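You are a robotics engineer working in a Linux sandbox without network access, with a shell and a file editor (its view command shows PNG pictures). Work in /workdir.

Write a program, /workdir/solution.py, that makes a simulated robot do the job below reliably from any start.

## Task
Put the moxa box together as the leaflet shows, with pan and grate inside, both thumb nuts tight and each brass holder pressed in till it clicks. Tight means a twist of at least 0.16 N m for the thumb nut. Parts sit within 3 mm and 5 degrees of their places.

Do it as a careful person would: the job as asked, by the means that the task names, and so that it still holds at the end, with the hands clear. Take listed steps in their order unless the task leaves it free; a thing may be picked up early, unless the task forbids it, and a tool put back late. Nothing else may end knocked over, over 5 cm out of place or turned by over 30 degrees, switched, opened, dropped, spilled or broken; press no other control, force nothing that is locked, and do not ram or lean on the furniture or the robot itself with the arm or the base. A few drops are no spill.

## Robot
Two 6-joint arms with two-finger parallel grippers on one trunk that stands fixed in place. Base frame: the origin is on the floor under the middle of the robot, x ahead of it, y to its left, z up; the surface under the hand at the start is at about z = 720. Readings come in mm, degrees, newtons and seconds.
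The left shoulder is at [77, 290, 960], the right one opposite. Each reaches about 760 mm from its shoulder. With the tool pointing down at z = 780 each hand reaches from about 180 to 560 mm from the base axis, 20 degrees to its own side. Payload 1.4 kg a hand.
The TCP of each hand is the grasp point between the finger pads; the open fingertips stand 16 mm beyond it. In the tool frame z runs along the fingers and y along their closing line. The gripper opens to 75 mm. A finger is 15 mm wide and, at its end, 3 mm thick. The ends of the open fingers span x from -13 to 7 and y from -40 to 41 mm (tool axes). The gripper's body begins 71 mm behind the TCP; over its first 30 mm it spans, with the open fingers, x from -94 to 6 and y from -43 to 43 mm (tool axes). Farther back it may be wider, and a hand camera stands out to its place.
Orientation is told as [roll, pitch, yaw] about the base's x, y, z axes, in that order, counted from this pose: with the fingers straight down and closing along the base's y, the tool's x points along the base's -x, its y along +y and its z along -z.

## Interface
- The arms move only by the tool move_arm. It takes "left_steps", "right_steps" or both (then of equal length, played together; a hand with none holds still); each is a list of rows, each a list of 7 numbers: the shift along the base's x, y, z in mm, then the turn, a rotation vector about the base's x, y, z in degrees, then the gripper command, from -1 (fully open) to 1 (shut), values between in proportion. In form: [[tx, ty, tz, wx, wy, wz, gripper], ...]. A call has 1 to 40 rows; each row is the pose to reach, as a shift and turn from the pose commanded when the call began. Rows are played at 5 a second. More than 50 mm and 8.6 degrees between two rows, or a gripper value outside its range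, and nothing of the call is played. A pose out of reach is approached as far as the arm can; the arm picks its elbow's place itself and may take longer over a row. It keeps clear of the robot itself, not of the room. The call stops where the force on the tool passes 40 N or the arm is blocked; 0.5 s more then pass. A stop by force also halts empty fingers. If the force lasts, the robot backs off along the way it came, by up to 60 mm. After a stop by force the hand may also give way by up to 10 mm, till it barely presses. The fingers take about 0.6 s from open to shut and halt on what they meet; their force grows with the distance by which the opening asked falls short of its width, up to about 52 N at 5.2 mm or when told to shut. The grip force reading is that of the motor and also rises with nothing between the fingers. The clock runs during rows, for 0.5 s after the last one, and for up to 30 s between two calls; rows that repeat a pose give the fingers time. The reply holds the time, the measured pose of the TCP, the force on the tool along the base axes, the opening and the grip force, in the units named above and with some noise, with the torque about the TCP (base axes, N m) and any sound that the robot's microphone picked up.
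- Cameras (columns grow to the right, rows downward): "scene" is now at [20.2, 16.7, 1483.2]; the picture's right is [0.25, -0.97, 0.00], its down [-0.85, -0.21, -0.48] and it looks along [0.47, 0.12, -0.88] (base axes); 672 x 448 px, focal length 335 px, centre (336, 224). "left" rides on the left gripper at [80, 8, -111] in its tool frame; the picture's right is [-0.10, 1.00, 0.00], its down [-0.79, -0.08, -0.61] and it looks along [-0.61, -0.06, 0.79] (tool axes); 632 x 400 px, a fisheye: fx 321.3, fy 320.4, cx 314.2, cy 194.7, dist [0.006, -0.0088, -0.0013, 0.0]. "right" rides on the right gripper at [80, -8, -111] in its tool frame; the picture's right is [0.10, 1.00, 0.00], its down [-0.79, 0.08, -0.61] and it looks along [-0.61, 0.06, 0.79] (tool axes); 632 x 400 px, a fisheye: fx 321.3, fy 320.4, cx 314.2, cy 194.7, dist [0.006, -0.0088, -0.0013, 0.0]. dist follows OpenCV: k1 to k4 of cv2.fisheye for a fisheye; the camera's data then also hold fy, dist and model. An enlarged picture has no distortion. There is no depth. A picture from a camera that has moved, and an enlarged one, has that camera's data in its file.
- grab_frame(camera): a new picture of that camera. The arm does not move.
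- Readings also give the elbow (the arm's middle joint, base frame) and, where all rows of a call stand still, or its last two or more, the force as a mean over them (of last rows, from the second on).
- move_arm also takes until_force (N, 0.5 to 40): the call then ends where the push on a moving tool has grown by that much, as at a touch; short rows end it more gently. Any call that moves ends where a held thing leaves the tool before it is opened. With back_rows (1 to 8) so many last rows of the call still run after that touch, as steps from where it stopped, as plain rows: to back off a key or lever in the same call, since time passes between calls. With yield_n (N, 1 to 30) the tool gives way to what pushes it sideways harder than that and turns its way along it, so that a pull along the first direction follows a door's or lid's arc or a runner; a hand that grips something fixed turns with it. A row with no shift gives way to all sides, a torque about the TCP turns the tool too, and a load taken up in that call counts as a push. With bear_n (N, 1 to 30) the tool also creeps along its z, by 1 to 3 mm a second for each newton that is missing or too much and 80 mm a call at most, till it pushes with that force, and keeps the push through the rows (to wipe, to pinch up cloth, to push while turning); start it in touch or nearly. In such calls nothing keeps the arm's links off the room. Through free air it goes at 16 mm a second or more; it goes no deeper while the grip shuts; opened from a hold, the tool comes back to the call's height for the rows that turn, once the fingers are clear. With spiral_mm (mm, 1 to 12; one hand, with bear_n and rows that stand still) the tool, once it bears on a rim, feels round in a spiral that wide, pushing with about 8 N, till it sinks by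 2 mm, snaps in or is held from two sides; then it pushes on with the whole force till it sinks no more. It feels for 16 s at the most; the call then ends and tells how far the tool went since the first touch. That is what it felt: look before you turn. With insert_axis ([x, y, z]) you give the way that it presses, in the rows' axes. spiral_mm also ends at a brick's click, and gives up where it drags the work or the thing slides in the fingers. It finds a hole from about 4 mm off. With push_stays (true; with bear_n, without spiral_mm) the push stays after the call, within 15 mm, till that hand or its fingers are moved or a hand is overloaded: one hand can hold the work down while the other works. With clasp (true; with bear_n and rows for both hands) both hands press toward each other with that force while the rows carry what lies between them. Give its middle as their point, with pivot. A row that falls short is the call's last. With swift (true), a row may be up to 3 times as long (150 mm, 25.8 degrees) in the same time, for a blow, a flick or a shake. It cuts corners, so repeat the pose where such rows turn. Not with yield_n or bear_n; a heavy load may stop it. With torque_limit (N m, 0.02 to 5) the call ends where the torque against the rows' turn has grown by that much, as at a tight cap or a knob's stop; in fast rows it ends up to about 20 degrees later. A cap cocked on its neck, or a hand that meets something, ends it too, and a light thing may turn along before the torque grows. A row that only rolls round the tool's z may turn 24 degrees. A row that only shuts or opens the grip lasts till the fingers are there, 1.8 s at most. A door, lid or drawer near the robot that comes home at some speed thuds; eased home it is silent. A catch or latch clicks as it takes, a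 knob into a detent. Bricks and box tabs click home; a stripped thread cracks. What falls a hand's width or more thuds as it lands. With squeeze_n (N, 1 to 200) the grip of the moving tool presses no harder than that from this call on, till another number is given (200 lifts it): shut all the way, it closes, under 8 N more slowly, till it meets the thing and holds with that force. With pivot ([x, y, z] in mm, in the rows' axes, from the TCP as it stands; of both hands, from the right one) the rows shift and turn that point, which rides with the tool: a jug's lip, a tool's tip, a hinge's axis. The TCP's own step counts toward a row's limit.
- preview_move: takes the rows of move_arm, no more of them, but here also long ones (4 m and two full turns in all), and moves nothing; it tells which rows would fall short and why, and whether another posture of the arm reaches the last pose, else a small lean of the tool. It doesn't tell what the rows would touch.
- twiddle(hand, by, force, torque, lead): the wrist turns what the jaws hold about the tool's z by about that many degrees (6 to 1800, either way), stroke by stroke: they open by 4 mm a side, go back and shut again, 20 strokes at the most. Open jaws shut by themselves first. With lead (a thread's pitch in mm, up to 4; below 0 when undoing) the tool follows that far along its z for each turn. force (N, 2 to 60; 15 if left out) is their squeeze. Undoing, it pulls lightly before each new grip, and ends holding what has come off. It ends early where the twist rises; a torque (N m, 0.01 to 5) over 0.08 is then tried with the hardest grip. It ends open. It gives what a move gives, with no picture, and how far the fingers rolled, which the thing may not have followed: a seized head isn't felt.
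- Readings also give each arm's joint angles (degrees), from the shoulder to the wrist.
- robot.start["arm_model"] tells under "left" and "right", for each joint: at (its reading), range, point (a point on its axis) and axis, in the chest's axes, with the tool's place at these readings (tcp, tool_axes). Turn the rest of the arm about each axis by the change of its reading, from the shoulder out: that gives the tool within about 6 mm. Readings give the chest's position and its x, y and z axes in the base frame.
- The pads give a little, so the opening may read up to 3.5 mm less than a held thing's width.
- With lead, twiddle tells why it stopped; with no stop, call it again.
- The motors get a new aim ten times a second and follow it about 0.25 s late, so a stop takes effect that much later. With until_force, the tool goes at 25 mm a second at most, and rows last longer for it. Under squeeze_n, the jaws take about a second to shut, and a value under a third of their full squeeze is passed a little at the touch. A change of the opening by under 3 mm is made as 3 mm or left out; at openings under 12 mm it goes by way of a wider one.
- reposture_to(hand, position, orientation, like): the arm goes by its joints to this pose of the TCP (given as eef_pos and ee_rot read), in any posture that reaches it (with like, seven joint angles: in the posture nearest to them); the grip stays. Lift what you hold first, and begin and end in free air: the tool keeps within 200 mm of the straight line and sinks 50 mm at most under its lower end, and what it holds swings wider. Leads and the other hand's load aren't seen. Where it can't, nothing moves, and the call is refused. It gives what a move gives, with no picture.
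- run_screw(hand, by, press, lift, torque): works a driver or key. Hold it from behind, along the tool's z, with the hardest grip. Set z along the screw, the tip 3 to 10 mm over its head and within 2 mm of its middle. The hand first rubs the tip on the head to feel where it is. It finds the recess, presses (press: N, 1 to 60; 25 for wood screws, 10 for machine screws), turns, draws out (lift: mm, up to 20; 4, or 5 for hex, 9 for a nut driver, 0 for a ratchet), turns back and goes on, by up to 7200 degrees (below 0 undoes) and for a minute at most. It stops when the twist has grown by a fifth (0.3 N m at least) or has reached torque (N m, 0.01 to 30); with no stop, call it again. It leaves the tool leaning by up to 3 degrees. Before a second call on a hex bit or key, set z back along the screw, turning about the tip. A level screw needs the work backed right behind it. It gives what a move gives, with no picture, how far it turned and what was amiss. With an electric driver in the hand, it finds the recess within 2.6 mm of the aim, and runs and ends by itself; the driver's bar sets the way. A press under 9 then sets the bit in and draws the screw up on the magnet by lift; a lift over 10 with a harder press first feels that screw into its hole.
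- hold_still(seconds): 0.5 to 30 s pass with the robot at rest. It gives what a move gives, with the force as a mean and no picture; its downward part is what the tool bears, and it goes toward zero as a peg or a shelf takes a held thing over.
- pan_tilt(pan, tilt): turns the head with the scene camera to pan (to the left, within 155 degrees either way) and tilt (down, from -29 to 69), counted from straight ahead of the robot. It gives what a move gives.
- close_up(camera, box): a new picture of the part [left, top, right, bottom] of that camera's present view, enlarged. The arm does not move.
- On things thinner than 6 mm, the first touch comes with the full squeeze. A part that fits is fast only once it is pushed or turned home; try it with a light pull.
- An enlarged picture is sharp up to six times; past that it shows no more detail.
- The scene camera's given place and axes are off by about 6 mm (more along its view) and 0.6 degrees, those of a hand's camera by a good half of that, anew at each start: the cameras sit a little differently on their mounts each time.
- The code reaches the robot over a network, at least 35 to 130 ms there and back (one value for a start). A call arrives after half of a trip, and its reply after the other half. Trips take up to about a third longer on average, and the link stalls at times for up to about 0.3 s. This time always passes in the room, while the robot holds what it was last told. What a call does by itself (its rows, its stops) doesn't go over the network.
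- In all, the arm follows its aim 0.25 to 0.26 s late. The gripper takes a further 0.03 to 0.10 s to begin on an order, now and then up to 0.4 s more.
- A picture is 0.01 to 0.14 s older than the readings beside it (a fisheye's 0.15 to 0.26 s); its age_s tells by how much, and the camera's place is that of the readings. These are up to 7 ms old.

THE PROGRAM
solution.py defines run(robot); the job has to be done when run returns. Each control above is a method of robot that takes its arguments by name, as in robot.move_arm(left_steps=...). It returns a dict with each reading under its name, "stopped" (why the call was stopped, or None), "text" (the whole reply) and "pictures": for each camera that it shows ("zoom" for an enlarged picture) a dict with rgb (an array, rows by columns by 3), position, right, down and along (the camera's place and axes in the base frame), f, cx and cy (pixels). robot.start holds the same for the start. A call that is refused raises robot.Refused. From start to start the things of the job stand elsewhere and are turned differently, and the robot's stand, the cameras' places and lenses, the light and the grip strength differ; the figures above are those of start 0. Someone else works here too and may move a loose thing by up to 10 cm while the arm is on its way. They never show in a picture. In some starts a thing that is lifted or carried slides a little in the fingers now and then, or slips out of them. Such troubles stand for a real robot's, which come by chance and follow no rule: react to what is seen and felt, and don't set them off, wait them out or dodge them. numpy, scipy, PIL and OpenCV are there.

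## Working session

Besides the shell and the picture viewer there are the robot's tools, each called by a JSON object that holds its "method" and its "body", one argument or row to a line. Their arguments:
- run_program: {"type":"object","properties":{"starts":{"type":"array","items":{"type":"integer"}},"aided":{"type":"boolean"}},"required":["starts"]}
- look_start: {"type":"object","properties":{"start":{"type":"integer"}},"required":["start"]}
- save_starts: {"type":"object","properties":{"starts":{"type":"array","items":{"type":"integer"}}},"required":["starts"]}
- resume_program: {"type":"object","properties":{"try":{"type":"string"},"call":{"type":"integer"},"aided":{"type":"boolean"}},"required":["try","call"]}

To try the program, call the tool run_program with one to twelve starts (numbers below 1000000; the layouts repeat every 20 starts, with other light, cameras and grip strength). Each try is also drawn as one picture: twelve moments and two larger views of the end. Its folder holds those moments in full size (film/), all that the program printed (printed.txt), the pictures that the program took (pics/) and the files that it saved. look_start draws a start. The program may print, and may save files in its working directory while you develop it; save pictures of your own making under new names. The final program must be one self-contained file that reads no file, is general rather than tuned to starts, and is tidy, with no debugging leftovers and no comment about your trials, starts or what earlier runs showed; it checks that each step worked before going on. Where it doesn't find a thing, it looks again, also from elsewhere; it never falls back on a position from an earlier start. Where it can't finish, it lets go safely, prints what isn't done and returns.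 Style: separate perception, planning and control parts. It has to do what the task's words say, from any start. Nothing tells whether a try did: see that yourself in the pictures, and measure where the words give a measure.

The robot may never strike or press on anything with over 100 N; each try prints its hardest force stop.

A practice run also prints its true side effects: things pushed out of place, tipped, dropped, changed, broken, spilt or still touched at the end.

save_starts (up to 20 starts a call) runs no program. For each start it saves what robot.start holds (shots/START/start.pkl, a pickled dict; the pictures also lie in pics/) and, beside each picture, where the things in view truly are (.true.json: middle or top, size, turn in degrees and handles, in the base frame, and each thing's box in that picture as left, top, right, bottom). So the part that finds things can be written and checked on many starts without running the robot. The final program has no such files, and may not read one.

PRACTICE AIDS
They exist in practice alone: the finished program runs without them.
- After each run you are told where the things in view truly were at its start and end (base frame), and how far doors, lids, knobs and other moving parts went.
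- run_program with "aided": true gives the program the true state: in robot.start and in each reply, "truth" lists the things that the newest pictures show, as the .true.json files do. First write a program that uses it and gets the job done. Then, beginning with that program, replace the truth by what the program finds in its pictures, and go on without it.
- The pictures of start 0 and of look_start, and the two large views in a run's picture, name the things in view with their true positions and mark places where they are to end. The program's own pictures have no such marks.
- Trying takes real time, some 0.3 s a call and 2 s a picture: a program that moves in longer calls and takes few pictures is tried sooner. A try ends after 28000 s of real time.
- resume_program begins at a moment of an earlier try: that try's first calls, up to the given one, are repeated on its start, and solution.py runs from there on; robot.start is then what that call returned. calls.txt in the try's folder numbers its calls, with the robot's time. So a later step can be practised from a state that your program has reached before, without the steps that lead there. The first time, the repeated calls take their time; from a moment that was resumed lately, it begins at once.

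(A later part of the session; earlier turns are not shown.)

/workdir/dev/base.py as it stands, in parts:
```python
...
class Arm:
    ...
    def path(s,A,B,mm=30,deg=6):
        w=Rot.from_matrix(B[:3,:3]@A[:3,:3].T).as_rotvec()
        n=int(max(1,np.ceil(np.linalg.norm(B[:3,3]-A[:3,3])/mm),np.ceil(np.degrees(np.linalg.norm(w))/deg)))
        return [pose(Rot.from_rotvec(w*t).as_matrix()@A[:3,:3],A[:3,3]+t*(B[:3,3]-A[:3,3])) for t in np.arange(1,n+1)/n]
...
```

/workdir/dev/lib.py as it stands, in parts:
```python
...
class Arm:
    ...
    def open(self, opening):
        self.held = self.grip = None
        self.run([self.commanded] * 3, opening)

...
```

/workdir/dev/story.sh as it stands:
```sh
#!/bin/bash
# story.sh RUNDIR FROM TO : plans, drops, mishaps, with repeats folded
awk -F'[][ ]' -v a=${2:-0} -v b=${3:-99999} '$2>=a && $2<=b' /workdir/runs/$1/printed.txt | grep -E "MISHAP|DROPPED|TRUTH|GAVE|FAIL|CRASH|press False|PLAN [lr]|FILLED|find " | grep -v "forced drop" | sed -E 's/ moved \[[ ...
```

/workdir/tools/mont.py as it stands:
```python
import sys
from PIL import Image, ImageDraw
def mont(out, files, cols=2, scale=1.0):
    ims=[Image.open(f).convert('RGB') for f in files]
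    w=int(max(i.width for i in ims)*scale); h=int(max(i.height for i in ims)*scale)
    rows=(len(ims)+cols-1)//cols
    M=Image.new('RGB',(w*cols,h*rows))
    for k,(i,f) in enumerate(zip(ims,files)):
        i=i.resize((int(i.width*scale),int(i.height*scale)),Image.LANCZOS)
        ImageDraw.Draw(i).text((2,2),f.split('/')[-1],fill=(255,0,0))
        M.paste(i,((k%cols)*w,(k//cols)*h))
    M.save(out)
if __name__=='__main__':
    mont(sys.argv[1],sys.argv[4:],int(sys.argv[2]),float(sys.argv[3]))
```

```bash
cd /workdir; for s in 5 15 9; do echo == $s; W=135 bash dev/story.sh 030_start$s | grep -v "OK m" | head -75; done
```

```text
== 5
[54 t40] PLAN l grate [390. 493.] t0 g0.3 pick az0 ln20 c0.0+0.7 -> seat az0 ln20 c0.0+0.5 bend47
[74 t88] FILLED grate
[84 t88] PLAN l lid [540. 393.] t0 g0.0 pick az0 ln25 c0.0+0.3 -> seat az0 ln25 c0.0+0.5 bend53
[104 t138] FILLED lid
[118 t138] PLAN l mb nut [304. 164.] t2 g0.7 pick az45 ln27 c0.3+0.8 -> seat az-30 ln25 c0.0+0.4 bend38
[128 t165] DROPPED thumb nut 0.38 [340. 137. 874.] None
[148 t176] PLAN l mb nut [340. 135.] t1 g0.7 pick az-63 ln30 c0.1+0.2 -> seat az15 ln30 c0.2+0.4 bend40
[173 t232] FILLED thumb nut
[182 t232] PLAN l mb nut [355. 104.] t2 g0.7 pick az-31 ln26 c0.0+0.3 -> seat az-15 ln25 c0.0+0.4 bend62
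[192 t257] DROPPED thumb nut 0.81 [550. 206. 849.] None
[197 t262] seated thumb nut FAIL m0.06 n76 err[17.1 17.8 10.2] tilt 1.4/0
[200 t265] seated thumb nut FAIL m0.04 n71 err[17.2 16.9 10.3] tilt 0.6/0
[235 t311] PLAN l mb nut [590. 400.] t79 g0.8 pick az31 ln49 c0.0+0.4 -> board az-120 ln-30 c0.4+0.8 bend48
[238 t322] find thumb nut FAIL m0.19 n81 err[ 36.9 193.7 -64.5] tilt 88.0/0
[238 t322] MISHAP the thumb nut isn't where it was
[273 t368] PLAN l mb nut [590. 402.] t108 g0.5 pick az124 ln-38 c0.6+0.8 -> seat az15 ln70 c1.0+0.9 bend111
[276 t373] find thumb nut FAIL m0.00 n77 err[ 40.8 198.7 -70. ] tilt 0.0/0
[276 t373] MISHAP the thumb nut isn't where it was
[311 t420] PLAN l mb nut [589. 398.] t80 g1.3 pick az50 ln51 c1.1+0.8 -> board az-120 ln-30 c0.4+0.4 bend48
[314 t430] find thumb nut FAIL m0.18 n87 err[ 33.8 188.8 -65.1] tilt 88.6/0
[314 t430] MISHAP the thumb nut isn't where it was
[352 t481] PLAN l mb nut [662. 405.] t78 g1.0 pick az7 ln40 c0.0+1.2 -> board az-120 ln-31 c0.8+0.6 bend47
[355 t491] find thumb nut FAIL m0.02 n47 err[102.6 194.9 -83.9] tilt 0.1/0
[355 t491] MISHAP the thumb nut isn't where it was
[393 t541] PLAN l mb nut [641. 367.] t77 g1.3 pick az21 ln47 c0.1+0.3 -> board az-120 ln-30 c0.4+0.4 bend48
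[396 t554] find thumb nut FAIL m0.03 n38 err[100.5 163.4 -84. ] tilt 0.0/0
[396 t554] MISHAP the thumb nut isn't where it was
[434 t604] PLAN l mb nut [550. 205.] t0 g0.7 pick az34 ln25 c0.1+0.3 -> seat az30 ln25 c0.1+0.4 bend55
[456 t648] FILLED thumb nut
[463 t648] PLAN l holder [532. -10.] t0 g0.3 pick az-20 ln30 c0.0+0.5 -> seat az0 ln30 c0.0+1.6 bend41
[474 t673] DROPPED brass holder 0.33 [531. -9. 852.] None
[487 t685] PLAN l holder [ 411. -193.] t1 g0.3 pick az-58 ln50 c0.0+0.2 -> seat az-15 ln50 c0.4+2.2 bend79
[508 t742] press False 27.9
[532 t787] FILLED brass holder
[539 t787] PLAN l holder [ 298. -289.] t0 g0.4 pick az-64 ln40 c0.0+0.2 -> seat az-30 ln40 c0.0+1.0 bend71
[548 t814] MISHAP the left arm was stopped: out of reach
[564 t832] PLAN l holder [ 297. -287.] t0 g0.3 pick az-66 ln50 c0.0+0.2 -> seat az30 ln50 c0.2+1.0 bend71
[588 t900] press False 27.9
[609 t932] FILLED brass holder
[616 t932] PLAN l holder [508. 3.] t82 g0.9 pick az-17 ln52 c0.0+0.5 -> board az-120 ln-30 c0.6+0.4 bend49
[643 t986] PLAN l holder [395. 19.] t1 g0.2 pick az-44 ln25 c0.0+0.2 -> seat az-15 ln25 c0.0+1.0 bend73
[653 t1011] DROPPED brass holder 0.08 [394. 20. 804.] None
[669 t1023] PLAN l holder [600. 102.] t49 g0.7 pick az0 ln36 c0.0+0.4 -> board az-90 ln4 c3.5+0.4 bend103
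[672 t1037] find brass holder FAIL m0.92 n17 err[ 90.1 -7.1 -66.6] tilt 73.3/0
[672 t1037] MISHAP the brass holder isn't where it was
[704 t1071] PLAN l holder [393. 18.] t0 g0.2 pick az-40 ln10 c0.0+0.2 -> seat az30 ln10 c0.1+1.0 bend42
[727 t1122] FILLED brass holder
[751 t1144] PLAN l holder [531. 101.] t26 g0.4 pick az-78 ln16 c0.1+0.3 -> seat az-30 ln40 c0.0+1.0 bend86
[754 t1151] find brass holder FAIL m0.16 n24 err[-64.1 -1.6 -15.7] tilt 16.6/0
[754 t1151] MISHAP the brass holder isn't where it was
[782 t1183] PLAN l holder [530. 104.] t25 g0.3 pick az-49 ln21 c0.2+0.5 -> seat az-15 ln30 c0.0+1.0 bend72
[785 t1191] find brass holder FAIL m0.41 n23 err[-65.1 -2. -15.5] tilt 6.1/0
[785 t1191] MISHAP the brass holder isn't where it was
[812 t1222] PLAN l holder [531. 100.] t26 g0.5 pick az-90 ln39 c0.6+0.2 -> seat az-30 ln65 c0.0+1.0 bend112
[815 t1229] find brass holder FAIL m0.00 n0 err[-69.9 -82.5 -52. ] tilt 0.0/0
[815 t1229] MISHAP the brass holder isn't where it was
[868 t1292] PLAN l holder [ 290. -116.] t179 g0.3 pick az-58 ln50 c0.0+0.4 -> board az-90 ln-35 c3.9+0.5 bend78
[871 t1306] MISHAP the brass holder lies otherwise than it seemed
[882 t1318] PLAN l holder [ 291. -112.] t0 g0.2 pick az-89 ln15 c0.0+0.2 -> seat az0 ln15 c0.0+1.0 bend40
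[892 t1346] DROPPED brass holder 0.97 [533. 101. 852.] None
[897 t1351] seated brass holder FAIL m0.21 n108 err[ 2.8 -3.7 -11.2] tilt 8.0/39
[900 t1354] seated brass holder FAIL m0.23 n107 err[ 4.4 -3.7 -12.6] tilt 8.5/39
[952 t1416] MISHAP no brass holder is found where a hand can take it
[1048 t1519] GAVE UP brass holder
[1049 t1519] TRUTH [('holder', [533.0, 191.0, 802.0], 0), ('holder', [599.0, 111.0, 802.0], 0), ('holder', [532.0, 115.0, 812.0], 39), 
[1058 t1519] PLAN l stick [476. -63.] t0 g0.1 pick az-46 ln35 c0.0+0.3 -> seat az-15 ln35 c0.0+0.5 bend50
[1070 t1552] DROPPED moxa stick 0.34 [473. -61. 897.] None
[1087 t1565] PLAN r stick [ 476. -126.] t0 g0.4 pick az23 ln55 c0.0+0.3 -> seat az45 ln55 c0.0+0.5 bend44
[1109 t1617] FILLED moxa stick
[1118 t1617] PLAN l stick [ 476. -189.] t0 g0.2 pick az-46 ln45 c0.0+0.3 -> seat az-15 ln45 c0.0+0.5 bend77
[1128 t1647] DROPPED moxa stick 0.87 [600. 184. 961.] None
[1133 t1652] seated moxa stick FAIL m0.99 n8 err[ 1.5 -0.5 -0.6] tilt 0.4/0
[1136 t1655] seated moxa stick FAIL m0.00 n0 err[ 1.8 -0.8 1. ] tilt 0.0/0
[1150 t1659] PLAN l stick [ 477. -252.] t0 g0.4 pick az-49 ln55 c0.0+0.3 -> seat az30 ln55 c0.2+0.5 bend73
[1217 t1822] MISHAP the left arm was stopped: stopped in row 8 (left hand): the force on the tool passed its limit at 42 N (the reading
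== 15
[49 t34] PLAN l grate [371. 498.] t0 g0.3 pick az1 ln20 c0.1+0.7 -> seat az1 ln20 c0.0+0.5 bend51
[68 t76] FILLED grate
[75 t76] PLAN l lid [522. 399.] t0 g0.0 pick az1 ln25 c0.0+0.3 -> seat az1 ln25 c0.0+0.5 bend57
[92 t112] FILLED lid
[99 t112] PLAN l mb nut [312. 200.] t1 g0.7 pick az33 ln26 c0.1+0.2 -> seat az-14 ln25 c0.0+0.4 bend44
[109 t132] DROPPED thumb nut 0.26 [308. 202. 844.] None
[122 t142] PLAN r mb nut [261. 207.] t2 g0.8 pick az80 ln41 c0.0+0.3 -> seat az46 ln40 c0.3+0.4 bend42
[125 t149] MISHAP the thumb nut lies otherwise than it seemed
[136 t160] PLAN l mb nut [412. 182.] t1 g0.7 pick az-14 ln26 c0.0+0.3 -> seat az-59 ln25 c0.1+0.4 bend37
[160 t203] FILLED thumb nut
[167 t203] PLAN l mb nut [260. 206.] t180 g1.1 pick az-95 ln-35 c0.1+0.2 -> board az-60 ln37 c4.2+0.4 bend130
[193 t249] PLAN l mb nut [342. 213.] t87 g0.5 pick az-60 ln-32 c0.2+0.3 -> seat az1 ln55 c0.6+0.9 bend107
[203 t273] DROPPED thumb nut 0.73 [516. 213. 874.] None
[239 t316] PLAN l mb nut [540. 413.] t79 g0.8 pick az40 ln49 c0.1+0.4 -> board az-120 ln-30 c0.4+0.8 bend44
[242 t326] find thumb nut FAIL m0.00 n82 err[ 37.4 204.4 -70. ] tilt 0.0/0
[242 t326] MISHAP the thumb nut isn't where it was
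[280 t370] PLAN l mb nut [592. 376.] t76 g0.8 pick az24 ln46 c0.0+0.4 -> board az-120 ln-30 c0.4+0.8 bend44
[283 t381] find thumb nut FAIL m0.19 n91 err[ 68.8 157.3 -64.6] tilt 94.4/0
[283 t381] MISHAP the thumb nut isn't where it was
[319 t422] PLAN l mb nut [538. 413.] t78 g1.3 pick az61 ln49 c1.1+0.7 -> board az-120 ln-30 c0.4+0.4 bend44
[322 t433] find thumb nut FAIL m0.00 n80 err[ 36.9 205.1 -70. ] tilt 0.0/0
[322 t433] MISHAP the thumb nut isn't where it was
[359 t475] PLAN l mb nut [538. 407.] t79 g1.3 pick az20 ln50 c1.3+0.8 -> board az-120 ln-30 c0.4+0.4 bend44
[362 t486] find thumb nut FAIL m0.00 n76 err[ 36.8 198.9 -70. ] tilt 0.0/0
[362 t486] MISHAP the thumb nut isn't where it was
[402 t531] PLAN l mb nut [511. 214.] t1 g0.7 pick az-26 ln26 c0.0+0.3 -> seat az-29 ln25 c0.1+0.4 bend64
[423 t570] FILLED thumb nut
[430 t570] PLAN l holder [326. 58.] t0 g0.3 pick az-45 ln30 c0.0+0.2 -> seat az-30 ln30 c0.0+1.0 bend49
[440 t592] DROPPED brass holder 0.28 [323. 63. 864.] None
[453 t603] PLAN r holder [535. 10.] t1 g0.3 pick az95 ln50 c0.3+0.2 -> seat az45 ln50 c0.0+1.0 bend37
[489 t678] FILLED brass holder
[496 t678] PLAN l holder [ 347. -257.] t0 g0.4 pick az-55 ln40 c0.0+0.2 -> seat az-30 ln40 c0.0+1.0 bend74
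[508 t708] DROPPED brass holder 0.21 [ 362. -237. 870.] None
[521 t722] PLAN l holder [ 364. -237.] t0 g0.3 pick az-60 ln50 c0.0+0.2 -> seat az30 ln50 c0.1+1.0 bend75
[546 t782] FILLED brass holder
[553 t782] PLAN r holder [ 515. -217.] t1 g0.3 pick az101 ln50 c1.7+0.9 -> seat az45 ln50 c0.1+1.0 bend34
[563 t804] DROPPED brass holder 0.25 [ 594. -222. 906.] None
[576 t816] PLAN l holder [237. 74.] t81 g0.5 pick az56 ln-26 c0.3+0.2 -> seat az-15 ln55 c0.0+1.0 bend114
[599 t871] FILLED brass holder
[606 t871] PLAN r holder [ 610. -217.] t81 g0.9 pick az-17 ln24 c0.1+0.6 -> board az-60 ln19 c3.6+0.4 bend116
[633 t912] PLAN r holder [ 350. -242.] t81 g0.3 pick az-59 ln-31 c0.1+0.2 -> seat az45 ln50 c0.0+1.0 bend63
[643 t937] DROPPED brass holder 0.91 [518. 110. 916.] None
[648 t942] seated brass holder FAIL m0.00 n0 err[-64.9 2. 1. ] tilt 0.0/0
[663 t954] PLAN l holder [435. 120.] t81 g0.9 pick az4 ln19 c0.0+0.3 -> board az-90 ln19 c3.6+0.4 bend112
[689 t1001] PLAN l holder [349. 208.] t82 g0.3 pick az-90 ln-32 c0.1+0.2 -> seat az-15 ln50 c0.0+1.0 bend102
[719 t1071] FILLED brass holder
[726 t1071] PLAN l stick [462. -57.] t0 g0.1 pick az-30 ln30 c0.0+0.3 -> seat az-15 ln30 c0.0+0.5 bend43
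[736 t1095] DROPPED moxa stick 0.28 [459. -55. 901.] None
[751 t1107] PLAN r stick [ 462. -121.] t0 g0.4 pick az25 ln55 c0.0+0.3 -> seat az45 ln55 c0.0+0.5 bend43
[772 t1154] FILLED moxa stick
[783 t1154] PLAN l stick [ 463. -184.] t0 g0.2 pick az-39 ln45 c0.0+0.3 -> seat az-15 ln45 c0.0+0.5 bend81
[795 t1184] DROPPED moxa stick 0.26 [ 448. -164. 945.] None
[812 t1197] PLAN l stick [ 464. -247.] t0 g0.4 pick az-49 ln55 c0.0+0.3 -> seat az30 ln55 c0.2+0.5 bend77
[831 t1241] FILLED moxa stick
[838 t1241] PLAN r stick [ 417. -122.] t90 g0.4 pick az125 ln-35 c0.3+0.7 -> seat az45 ln55 c0.0+0.5 bend42
[849 t1269] DROPPED moxa stick 0.63 [471. 38. 910.] None
[866 t1280] PLAN r stick [500. -87.] t105 g0.4 pick az143 ln-21 c1.3+1.4 -> seat az75 ln60 c0.3+0.5 bend39
[869 t1292] MISHAP the moxa stick lies otherwise than it seemed
[880 t1304] PLAN r stick [492. -89.] t105 g0.5 pick az129 ln-17 c0.5+0.8 -> seat az75 ln65 c0.3+0.5 bend48
[903 t1363] FILLED moxa stick
[910 t1363] PLAN l stick [538. -67.] t90 g0.9 pick az13 ln45 c0.2+0.9 -> board az-60 ln45 c0.9+1.0 bend68
[919 t1390] held moxa stick FAIL m0.28 n41 err[-3.1 2.1 0.2] tilt 92.5/90
[940 t1409] PLAN r stick [ 352. -244.] t90 g0.3 pick az-60 ln-40 c0.1+0.8 -> seat az45 ln50 c0.0+0.5 bend60
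[950 t1436] DROPPED moxa stick 0.91 [516. 92. 907.] None
[955 t1441] seated moxa stick FAIL m0.20 n118 err[-29.1 -3.2 22.8] tilt 1.5/90
[958 t1444] seated moxa stick FAIL m0.20 n65 err[-29.3 -3.6 26.9] tilt 0.5/90
[1001 t1472] MISHAP no moxa stick is found where a hand can take it
[1155 t1574] PLAN l stick [604. -77.] t91 g0.9 pick az-14 ln44 c0.1+0.7 -> board az-60 ln45 c0.9+1.0 bend68
[1158 t1584] find moxa stick FAIL m0.09 n256 err[ -0.9 -171.6 -33.3] tilt 8.7/90
[1158 t1584] MISHAP the moxa stick isn't where it was
[1231 t1637] MISHAP no moxa stick is found where a hand can take it
[1300 t1678] PLAN r stick [ 595. -103.] t88 g0.5 pick az138 ln-22 c1.1+0.6 -> seat az15 ln70 c0.2+0.5 bend77
[1303 t1684] find moxa stick FAIL m0.07 n243 err[ 50.8 -198.1 -65. ] tilt 81.5/90
[1303 t1684] MISHAP the moxa stick isn't where it was
[1303 t1684] GAVE UP moxa stick
== 9
[54 t35] PLAN l grate [391. 498.] t0 g0.3 pick az0 ln20 c0.1+0.7 -> seat az-0 ln20 c0.0+0.5 bend50
[75 t85] FILLED grate
[85 t85] PLAN l lid [541. 398.] t0 g0.0 pick az-0 ln25 c0.0+0.3 -> seat az-0 ln25 c0.0+0.5 bend56
[104 t129] FILLED lid
[118 t129] PLAN l mb nut [418. 236.] t1 g0.7 pick az-8 ln26 c0.0+0.3 -> seat az-15 ln25 c0.0+0.4 bend42
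[130 t161] DROPPED thumb nut 0.82 [561. 82. 880.] None
[135 t166] seated thumb nut FAIL m0.02 n69 err[ 3.4 -15.7 4.6] tilt 2.4/0
[138 t169] seated thumb nut FAIL m0.06 n68 err[ 2.2 -20. 4.8] tilt 2.2/0
[157 t178] PLAN l mb nut [441. 134.] t1 g0.7 pick az-24 ln36 c0.0+0.3 -> seat az-75 ln35 c0.4+0.8 bend43
[160 t192] find thumb nut FAIL m0.00 n86 err[ 71.5 -65. 0. ] tilt 0.0/0
[160 t192] MISHAP the thumb nut isn't where it was
[180 t201] PLAN l mb nut [368. 199.] t2 g0.7 pick az14 ln32 c0.1+0.3 -> seat az-75 ln30 c0.4+0.8 bend35
[285 t397] MISHAP the thumb nut doesn't go in
[314 t425] PLAN r mb nut [364. 197.] t2 g0.8 pick az59 ln42 c0.0+0.3 -> seat az30 ln40 c0.3+0.4 bend45
[380 t551] FILLED thumb nut
[412 t574] PLAN r mb nut [ 677. -103.] t77 g1.1 pick az83 ln36 c2.3+1.5 -> board az60 ln29 c3.5+0.5 bend91
[415 t588] find thumb nut FAIL m0.00 n76 err[ 91.1 -174.6 -84. ] tilt 0.0/0
[415 t588] MISHAP the thumb nut isn't where it was
[434 t612] PLAN r mb nut [ 677. -105.] t81 g1.1 pick az80 ln37 c2.8+1.6 -> board az60 ln34 c3.5+0.5 bend97
[437 t625] find thumb nut FAIL m0.00 n75 err[ 91.9 -174. -84. ] tilt 0.1/0
[437 t625] MISHAP the thumb nut isn't where it was
[456 t648] MISHAP no thumb nut is found where a hand can take it
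[474 t675] PLAN l mb nut [590. 74.] t0 g0.7 pick az5 ln30 c0.2+0.6 -> seat az-0 ln30 c0.1+0.4 bend73
[486 t701] DROPPED thumb nut 0.83 [567. 226. 867.] None
[495 t715] FILLED thumb nut
[502 t715] PLAN l holder [381. -18.] t0 g0.3 pick az-49 ln30 c0.0+0.2 -> seat az-30 ln30 c0.0+1.0 bend46
[512 t740] DROPPED brass holder 0.85 [601. 106. 879.] None
[538 t786] FILLED brass holder
[545 t786] PLAN l holder [453. 64.] t0 g0.2 pick az-23 ln25 c0.0+0.2 -> seat az-15 ln25 c0.0+1.0 bend47
[555 t809] DROPPED brass holder 0.9 [600. 186. 884.] None
[582 t857] FILLED brass holder
[589 t857] PLAN l holder [ 338. -159.] t1 g0.2 pick az-55 ln25 c0.0+0.2 -> seat az-15 ln25 c0.0+1.0 bend74
[600 t886] DROPPED brass holder 0.89 [534. 185. 873.] None
[605 t892] seated brass holder FAIL m0.38 n98 err[ 4.7 -1.3 -9.2] tilt 9.4/37
[608 t894] seated brass holder FAIL m0.34 n68 err[ 6.1 -1.2 -15.9] tilt 2.1/37
[622 t903] PLAN l holder [ 423. -274.] t0 g0.5 pick az-52 ln55 c0.0+0.2 -> seat az-30 ln55 c0.2+1.5 bend110
[729 t1110] MISHAP the brass holder doesn't go in
[754 t1146] PLAN r holder [ 412. -300.] t81 g0.3 pick az-96 ln-31 c0.3+0.2 -> board az60 ln41 c0.5+0.4 bend102
[757 t1165] MISHAP the brass holder lies otherwise than it seemed
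[772 t1177] PLAN r holder [ 412. -300.] t81 g0.7 pick az84 ln46 c1.0+0.3 -> board az150 ln-35 c0.6+0.5 bend66
[809 t1247] PLAN l holder [529. 191.] t44 g0.2 pick az-71 ln69 c0.5+0.6 -> seat az30 ln25 c0.1+1.0 bend67
[914 t1438] MISHAP the brass holder doesn't go in
[950 t1485] PLAN l holder [398. 26.] t0 g0.2 pick az-38 ln10 c0.0+0.2 -> seat az-45 ln10 c0.2+1.7 bend45
[1056 t1683] MISHAP the brass holder doesn't go in
[1098 t1752] FILLED brass holder
[1115 t1765] PLAN l holder [396. 28.] t0 g0.2 pick az-37 ln25 c0.0+0.2 -> seat az-15 ln25 c0.0+1.0 bend65
[1128 t1798] DROPPED brass holder 0.94 [534. 106. 847.] None
[1156 t1854] FILLED brass holder
[1163 t1854] PLAN l stick [476. -58.] t0 g0.1 pick az-38 ln35 c0.0+0.3 -> seat az-15 ln35 c0.0+0.5 bend53
[1174 t1883] DROPPED moxa stick 0.95 [599. 104. 891.] None
[1179 t1888] seated moxa stick FAIL m0.09 n160 err[42.9 -8.1 23.8] tilt 4.4/90
[1182 t1890] seated moxa stick FAIL m0.01 n133 err[39.8 -9.6 23.1] tilt 2.0/90
[1196 t1900] PLAN r stick [ 476. -121.] t0 g0.4 pick az25 ln55 c0.0+0.3 -> seat az45 ln55 c0.0+0.5 bend46
[1217 t1948] FILLED moxa stick
[1228 t1948] PLAN l stick [ 476. -184.] t0 g0.2 pick az-53 ln45 c0.0+0.3 -> seat az-15 ln45 c0.0+0.5 bend79
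[1239 t1981] DROPPED moxa stick 0.91 [599. 186. 941.] None
[1245 t1990] FILLED moxa stick
[1257 t1990] PLAN l stick [ 475. -247.] t0 g0.4 pick az-56 ln55 c0.0+0.3 -> seat az-15 ln55 c0.0+0.5 bend110
[1268 t2024] DROPPED moxa stick 0.88 [532. 184. 930.] None
[1277 t2038] FILLED moxa stick
[1331 t2072] MISHAP no moxa stick is found where a hand can take it
[1796 t2377] GAVE UP moxa stick
[1797 t2377] TRUTH [(' stick', [560.0, 118.0, 813.0], 90), (' stick', [602.0, 110.0, 835.0], 0), (' stick', [602.0, 189.0, 835.0], 0), 
```

```bash
cd /workdir && awk -F'[][ ]' '$2>=200 && $2<=280' runs/030_start5/printed.txt | cut -c1-150; ls runs/030_start5/pics | wc -l; ls runs/030_start5/pics | sed -n '150,215p' | grep png | tr '\n' ' '; sed -n '/^20[0-9] /,/^236 /p' runs/030_start5/calls.log | grep -v "^#" | cut -c1-110
```

```text
[200 t265] seated thumb nut FAIL m0.04 n71 moved [0.2 0.9 4.3] [-0.2 -0.6  0. ] err[17.2 16.9 10.3] tilt 0.6/0 yaw -90.0/73.0
[213 t275] survey 10 [' nut[549. 206.]t1:0.51']
[215 t280] pose True rest [-0.7  0.4  0.3] [-0.08 -0.02 -0.06]
[218 t284] pose True rest [-0.6  0.6  0.2] [-0.01 -0.11  0.02]
[221 t288] pose True rest [-0.2 -0.5  0.2] [-0.08  0.06 -0.16]
[224 t292] pose True rest [0.2 0.1 0.1] [-0.    0.25 -0.15]
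[227 t299] pose True rest [-0.2  0.1  0.5] [ 0.1  -0.    0.16]
[230 t303] pose True rest [-0.3 -0.1  0.3] [-0.12  0.07  0.07]
[233 t306] pose True rest [ 0.2  0.2 -0.1] [-0.01 -0.02  0.28]
[235 t311] PLAN l mb nut [590. 400.] t79 g0.8 pick az31 ln49 c0.0+0.4 -> board az-120 ln-30 c0.4+0.8 bend48
[237 t322] pose True rest [ 0.3  0.5 -0.1] [-0.01  0.08 -0.07]
[238 t322] find thumb nut FAIL m0.19 n81 moved [-4.2 -3.1  2. ] [2.2 1.  4.8] err[ 36.9 193.7 -64.5] tilt 88.0/0 yaw 59.8/73.0
[238 t322] MISHAP the thumb nut isn't where it was
[251 t331] survey 10 [' nut[549. 206.]t1:0.50']
[253 t337] pose True rest [-0.6  0.5  0.1] [-0.07 -0.01  0.01]
[256 t341] pose True rest [-0.5  0.6  0.1] [-0.07 -0.12  0.03]
[259 t345] pose True rest [-0.1 -0.7  0.1] [-0.06  0.02 -0.14]
[262 t348] pose True rest [ 0.3 -0.   0.4] [ 0.02  0.25 -0.18]
[265 t356] pose True rest [-0.3 -0.2  0.3] [-0.01  0.03  0.05]
[268 t360] pose True rest [-0.2  0.   0.4] [-0.03  0.02  0.08]
[271 t363] pose True rest [ 0.4  0.1 -0.3] [-0.03 -0.01  0.25]
[273 t368] PLAN l mb nut [590. 402.] t108 g0.5 pick az124 ln-38 c0.6+0.8 -> seat az15 ln70 c1.0+0.9 bend111
[275 t373] pose True rest [ 0.   0.4 -0.1] [0.18 0.33 0.06]
[276 t373] find thumb nut FAIL m0.00 n77 moved [0.2 0.1 0. ] [ 0. -0. -0.] err[ 40.8 198.7 -70. ] tilt 0.0/0 yaw -90.1/73.0
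[276 t373] MISHAP the thumb nut isn't where it was
1844
1016_zoom.png 1017_zoom.png 1018_zoom.png 1020_left.png 1021_zoom.png 1022_zoom.png 1023_zoom.png 1025_left.png 1026_zoom.png 1027_zoom.png 1028_zoom.png 1029_zoom.png 1031_left.png 1032_zoom.png 1035_right.png 1036_zoom.png 1037_zoom.png 1038_zoom.png 1040_right.png 1041_zoom.png 1042_zoom.png 1043_zoom.png 1045_right.png 1046_zoom.png 1047_zoom.png 1049_right.png 1050_zoom.png 1051_zoom.png 1053_scene.png 1054_zoom.png 1055_zoom.png 1056_zoom.png 1057_zoom.png 200 close_up {'camera': 'left', 'box': [236, 0, 446, 210]}
201 t266.4 left 2 {} [548.8, 213.0, 901.9] [1.5, -23.8, -17.5] F [-0.2, 0.0, -0.1] M [-0.04, 0.02, -0.01] w 36
202 t267.7 left 3 {} [548.8, 213.0, 902.0] [1.5, -23.8, -17.5] F [-0.6, 0.5, 0.1] M [0.02, 0.02, 0.04] w 36.9 
203 t270.5 left 11 {} [548.8, 212.9, 958.9] [1.5, -24.1, -17.5] F [-1.9, -0.3, -0.6] M [0.01, 0.02, -0.03] w 3
204 t274.6 left 17 {} [231.2, 477.4, 1031.2] [2.2, -8.8, 18.5] F [0.4, -0.7, -0.4] M [-0.04, -0.03, 0.02] w 36
205 grab_frame {'camera': 'scene'}
206 close_up {'camera': 'scene', 'box': [83, 132, 307, 282]}
207 close_up {'camera': 'scene', 'box': [83, 232, 307, 381]}
208 close_up {'camera': 'scene', 'box': [213, 132, 437, 282]}
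209 close_up {'camera': 'scene', 'box': [213, 232, 437, 381]}
210 close_up {'camera': 'scene', 'box': [343, 132, 567, 282]}
211 close_up {'camera': 'scene', 'box': [343, 232, 567, 381]}
212 close_up {'camera': 'scene', 'box': [393, 217, 505, 291]}
213 close_up {'camera': 'scene', 'box': [247, 148, 359, 223]}
214 t280.0 left 11 {} [427.5, 399.3, 952.5] [2.4, -34.2, -1.4] F [-0.4, -0.3, 0.5] M [0.02, -0.02, 0.01] w 75.
215 grab_frame {'camera': 'left'}
216 close_up {'camera': 'left', 'box': [40, 17, 251, 228]}
217 t284.0 left 11 {} [380.1, 189.0, 950.4] [1.2, -19.8, -16.5] F [-0.6, 0.6, -0.2] M [-0.01, 0.01, 0.0] w 75.
218 grab_frame {'camera': 'left'}
219 close_up {'camera': 'left', 'box': [276, 58, 486, 268]}
220 t288.0 left 11 {} [579.5, 318.0, 947.8] [1.7, -48.5, -26.1] F [-1.1, -1.4, -0.5] M [0.01, 0.02, -0.01] w 7
221 grab_frame {'camera': 'left'}
222 close_up {'camera': 'left', 'box': [46, 0, 257, 210]}
223 t291.5 left 8 {} [578.0, 197.2, 949.4] [1.7, -44.6, -11.4] F [-2.0, 0.3, -0.1] M [0.0, -0.01, -0.02] w 75.
224 grab_frame {'camera': 'left'}
225 t296.1 left 18 {} [234.1, 479.2, 1032.3] [2.1, -9.2, 18.6] F [0.6, -0.1, 1.1] M [0.01, 0.03, 0.03] w 75.0 
226 t299.1 right 12 {} [429.2, -196.4, 960.3] [-0.2, -37.7, 1.5] F [0.2, -0.5, 0.8] M [-0.01, 0.01, 0.01] w 75
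227 grab_frame {'camera': 'right'}
228 close_up {'camera': 'right', 'box': [421, 40, 632, 250]}
229 t303.0 right 11 {} [375.2, 18.8, 960.3] [0.5, -22.9, 16.1] F [-0.5, -0.5, 0.0] M [-0.04, 0.0, 0.0] w 75.0 
230 grab_frame {'camera': 'right'}
231 close_up {'camera': 'right', 'box': [421, 7, 632, 217]}
232 t306.5 right 11 {} [575.5, -112.5, 957.5] [-3.1, -52.5, 27.9] F [0.6, 0.9, -0.1] M [-0.02, 0.0, -0.01] w 7
233 grab_frame {'camera': 'right'}
234 close_up {'camera': 'right', 'box': [421, 0, 632, 210]}
235 t310.9 right 15 {} [234.8, -343.5, 1035.6] [-1.7, -11.8, -8.0] F [0.4, -0.7, 0.1] M [0.01, -0.01, 0.0] w 7
236 t321.8 left 16 {} [585.4, 401.5, 810.3] [2.6, -49.4, 29.1] F [-0.1, -0.4, 0.7] M [0.01, 0.02, -0.03] w 36.
```

```bash
cd /workdir && python3 tools/mont.py v/m.png 3 0.65 runs/030_start5/pics/{213,216,219,222,234,233}_*.png; ls runs/030_start5/pics | grep -E "^0?23[0-9]"
```

```text
234_scene.json
234_scene.png
235_zoom.json
235_zoom.png
236_zoom.json
236_zoom.png
237_zoom.json
237_zoom.png
238_zoom.json
238_zoom.png
239_zoom.json
239_zoom.pngTraceback (most recent call last):
  File "/workdir/tools/mont.py", line 14, in <module>
    mont(sys.argv[1],sys.argv[4:],int(sys.argv[2]),float(sys.argv[3]))
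    ~~~~^^^^^^^^^^^^^^^^^^^^^^^^^^^^^^^^^^^^^^^^^^^^^^^^^^^^^^^^^^^^^^
  File "/workdir/tools/mont.py", line 4, in mont
    ims=[Image.open(f).convert('RGB') for f in files]
         ~~~~~~~~~~^^^
    fp = builtins.open(filename, "rb")
FileNotFoundError: [Errno 2] No such file or directory: 'runs/030_start5/pics/213_*.png'
```

View /workdir/v/m.png

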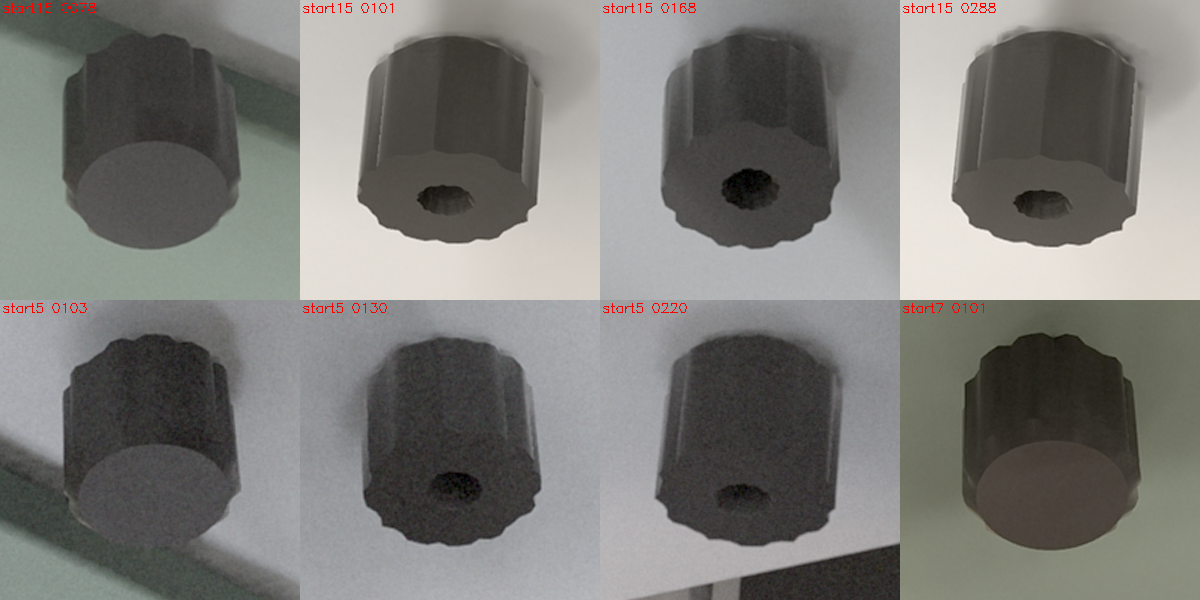

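```bash
cd /workdir && ls runs/030_start5/pics | grep png | sort -n | awk '{n=$0+0} n>=150 && n<=240' | tr '\n' ' '; cat runs/030_start5/pics/234_scene.json | head -c 600; sed -n '205,215p' runs/030_start5/calls.txt | cut -c1-200
```

```text
156_scene.png 157_zoom.png 158_zoom.png 159_zoom.png 160_zoom.png 161_zoom.png 162_zoom.png 163_zoom.png 164_zoom.png 165_zoom.png 166_zoom.png 167_zoom.png 168_zoom.png 169_zoom.png 170_zoom.png 173_left.png 174_zoom.png 181_left.png 182_zoom.png 186_left.png 187_zoom.png 197_left.png 198_zoom.png 200_scene.png 201_zoom.png 202_zoom.png 203_zoom.png 204_zoom.png 205_zoom.png 206_zoom.png 207_zoom.png 208_zoom.png 210_left.png 211_zoom.png 224_left.png 225_zoom.png 227_left.png 228_zoom.png 234_scene.png 235_zoom.png 236_zoom.png 237_zoom.png 238_zoom.png 239_zoom.png 240_zoom.png {"position": [25.7, 14.2, 1488.1], "right": [0.1943, -0.9809, 0.0], "down": [-0.8232, -0.1631, -0.5438], "along": [0.5334, 0.1057, -0.8392], "f": 322.6, "cx": 336.0, "cy": 224.0, "age_s": 0.025}205 274.7 s grab_frame
206 274.8 s close_up
207 275.0 s close_up
208 275.1 s close_up
209 275.2 s close_up
210 275.4 s close_up
211 275.5 s close_up
212 276.2 s close_up
213 276.7 s close_up
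214 280.0 s move_arm
215 280.1 s grab_frame
```

```bash
cd /workdir && cat > tools/pic.py <<'E'
"""pic.py RUNDIR CALL... : picture files of these calls"""
import sys,glob,os
def pics(run):
    calls=[int(l.split()[0]) for l in open(f'/workdir/runs/{run}/calls.txt') if l.split()[-1] in ('grab_frame','close_up')]
    fs=sorted(glob.glob(f'/workdir/runs/{run}/pics/*.png'),key=lambda f:int(os.path.basename(f).split('_')[0]))
    fs=[f for f in fs if int(os.path.basename(f).split('_')[0])>0]
    assert len(fs)==len(calls),(len(fs),len(calls))
    return dict(zip(calls,fs))
if __name__=='__main__':
    m=pics(sys.argv[1]);print(*[m[int(c)] for c in sys.argv[2:]])
E
python3 tools/mont.py v/m.png 3 0.65 $(python3 tools/pic.py 030_start5 213 216 219 222 234 233)
```

```text
(no output)
```

View /workdir/v/m.png

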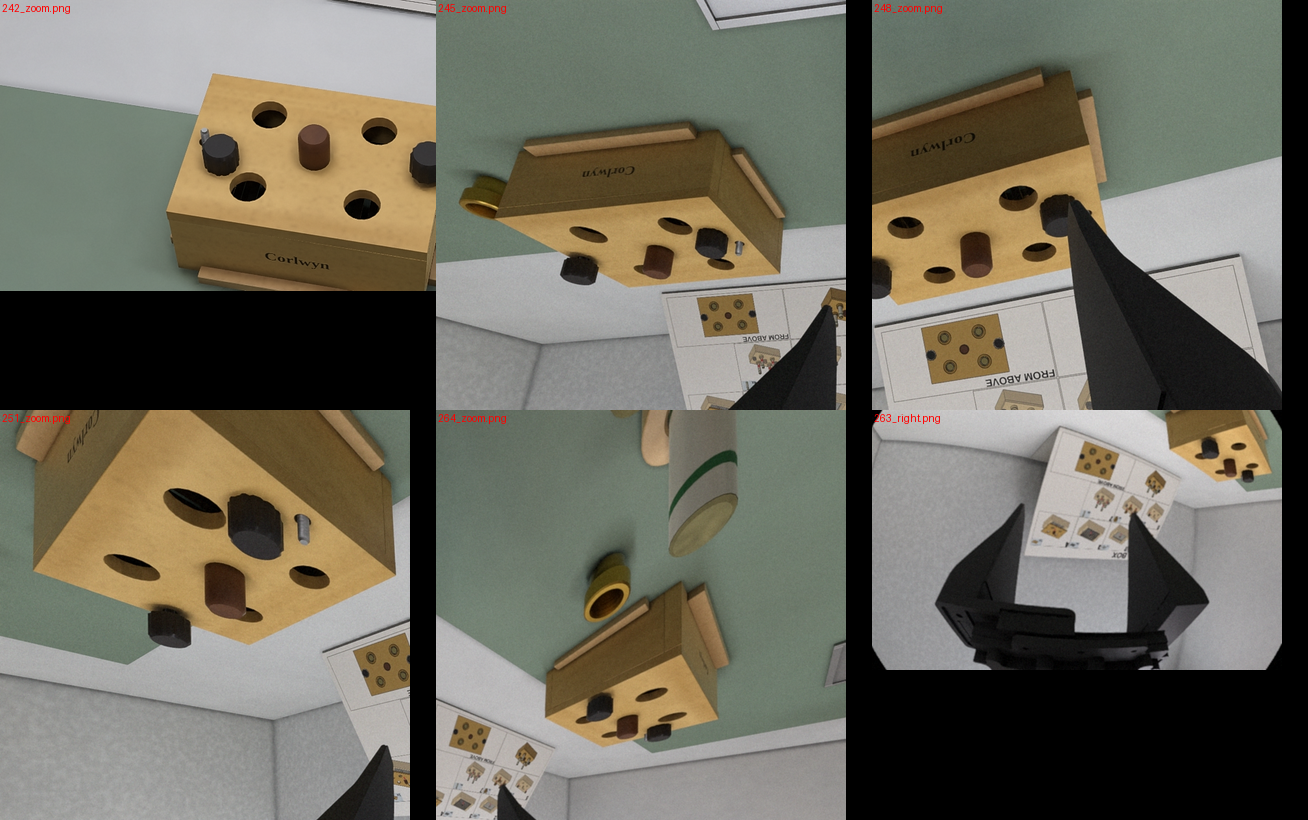

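```bash
cd /workdir && cat dev/fake.py dev/u6.py; ls runs | tr '\n' ' '; du -sh runs; df -h /workdir | tail -1
```

```text
from util import *
import base
class FakeArm:
    def __init__(s,side,r):
        s.side=side;s.linkage=Linkage(side);s.set(r)
        s.model=Calibration(s.linkage,pose(np.array([[-0.0975,-0.7872,-0.6089],[0.9952,-0.0771,-0.0596],[0,-0.6119,0.791]]),(81.36,6.99,-110.84)) if side=='left' else pose(np.array([[0.0973,-0.7872,-0.609],[0.9953,0.0769,0.0596],[0,-0.6119,0.791]]),(80.62,-7.29,-111.73)))
        s.model.drawn_mount[:3,:3]=Rotation.from_matrix(s.model.drawn_mount[:3,:3]).as_matrix()
    def set(s,r): s.joints=s.linkage.solve(base.read(r,s.side));s.width=r[s.side+'_width']
    @property
    def tool(s): return s.model.tool(s.joints)
class Fake:
    def __init__(s,lg):
        s.lg=lg;s.n=0;f=lg['frame'];k=672/111;s.k=k
        s.big=cv2.resize(f['rgb'],None,fx=k,fy=k,interpolation=cv2.INTER_CUBIC)
        for b,p in lg['tiles']:
            kk=p['f']/f['f'];M=np.array([[k/kk,0,k*f['cx']-k/kk*p['cx']],[0,k/kk,k*f['cy']-k/kk*p['cy']]])
            cv2.warpAffine(p['rgb'],M,s.big.shape[1::-1],s.big,cv2.INTER_LINEAR,cv2.BORDER_TRANSPARENT)
    def grab_frame(s,camera):
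        s.n+=1;return {'pictures':{camera:s.lg['frame'] if camera=='scene' else s.hand[0]}}
    def close_up(s,camera,box):
        s.n+=1
        if camera!='scene': return {'pictures':{'zoom':s.hand[1]}}
        f=dict(s.lg['frame']);z=672/(box[2]-box[0]);a=z/s.k
        src=cv2.GaussianBlur(s.big,(0,0),.4/a) if a<.7 else s.big
        f['rgb']=cv2.warpAffine(src,np.array([[a,0,-z*box[0]+(a-1)/2],[0,a,-z*box[1]+(a-1)/2]]),(672,448))
        f['f']*=z;f['cx']=(f['cx']-box[0])*z;f['cy']=(f['cy']-box[1])*z;f.pop('fy',None)
        return {'pictures':{'zoom':f}}
def compare(scene,truth,y0,verbose=False):
    W=pose(at=(488,y0,720))@inv(scene.pose);out=[]
    for t in truth:
        c=[b for b in [*scene.loose,*scene.seated] if b.shape.name.split()[-1]==t['name'].split()[-1]]
        if t['name'].split()[-1] in('board','box'): continue
        if not c: out.append(f"MISSING {t['name']}");continue
        b=min(c,key=lambda b:norm(apply(W,b.middle)-t['centre']));e=apply(W,b.middle)-t['centre']
        if verbose or norm(e)>2.5 or abs(deg(b.tilt)-t['tilt'])>6: out.append(f"{t['name']} {t['centre']} t{t['tilt']}: {e.round(1)} t{deg(b.tilt):.0f} h{deg(heading(b.axis)):.0f}")
    return out
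from fake import *
import glob
for f in sorted(glob.glob('runs/009_*/log.pkl')):
    if len(sys.argv)>1 and f.split('start')[1].split('/')[0] not in sys.argv[1:]: continue
    lg=pickle.load(open(f,'rb'));R=Fake(lg);arms=[FakeArm(s,lg['parked']) for s in('left','right')]
    import lib as L_;_i=L_.__dict__.setdefault("_i",L_.identify);ms=[];L_.identify=lambda *a:(lambda r:(ms.append(f"{r[1].shape.name[-3:]}{r[0]:.2f}"),r)[1])(_i(*a))
    t=time.time();head=HeadCamera(R,arms);T=find_board(head.frame());sc=Scene(T);ok=head.learn_pose(sc);t1=time.time()
    survey(sc,head);t2=time.time();n=R.n;survey(sc,head)
    print(f[5:16],ok,(T[:3,3]-[488,lg['y0'],720]).round(1),f'{t1-t:.1f} {t2-t1:.1f} {time.time()-t2:.1f}s',n,R.n-n,len(sc.loose),*compare(sc,lg['truth'],lg['y0'])," ".join(ms),sep=" | ")
002_start1 003_start0 004_start0 005_start0 006_start0 007_start1 007_start26 007_start5 008_start5 008_start7 009_start0 009_start1 009_start11 009_start12 009_start13 009_start14 009_start17 009_start18 009_start2 009_start3 009_start4 009_start6 010_start1 011_start1 012_start1 013_start1 014_start1 014_start4 015_start1 015_start4 016_start1 016_start16 017_start1 018_start1 019_start1 020_start1 021_start1 022_start1 023_start0 023_start1 023_start16 023_start4 024_start16 025_start0 025_start1 025_start13 025_start2 026_start111 026_start132 026_start157 026_start178 026_start33 026_start43 026_start66 026_start90 027_start24 027_start25 027_start27 027_start28 027_start29 027_start34 027_start35 027_start36 027_start37 027_start39 028_start28 029_start15 029_start5 029_start7 029_start9 030_start15 030_start5 030_start7 030_start9 6.9G	runs
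/dev/vda        252G  9.0G   73G  12% /
```

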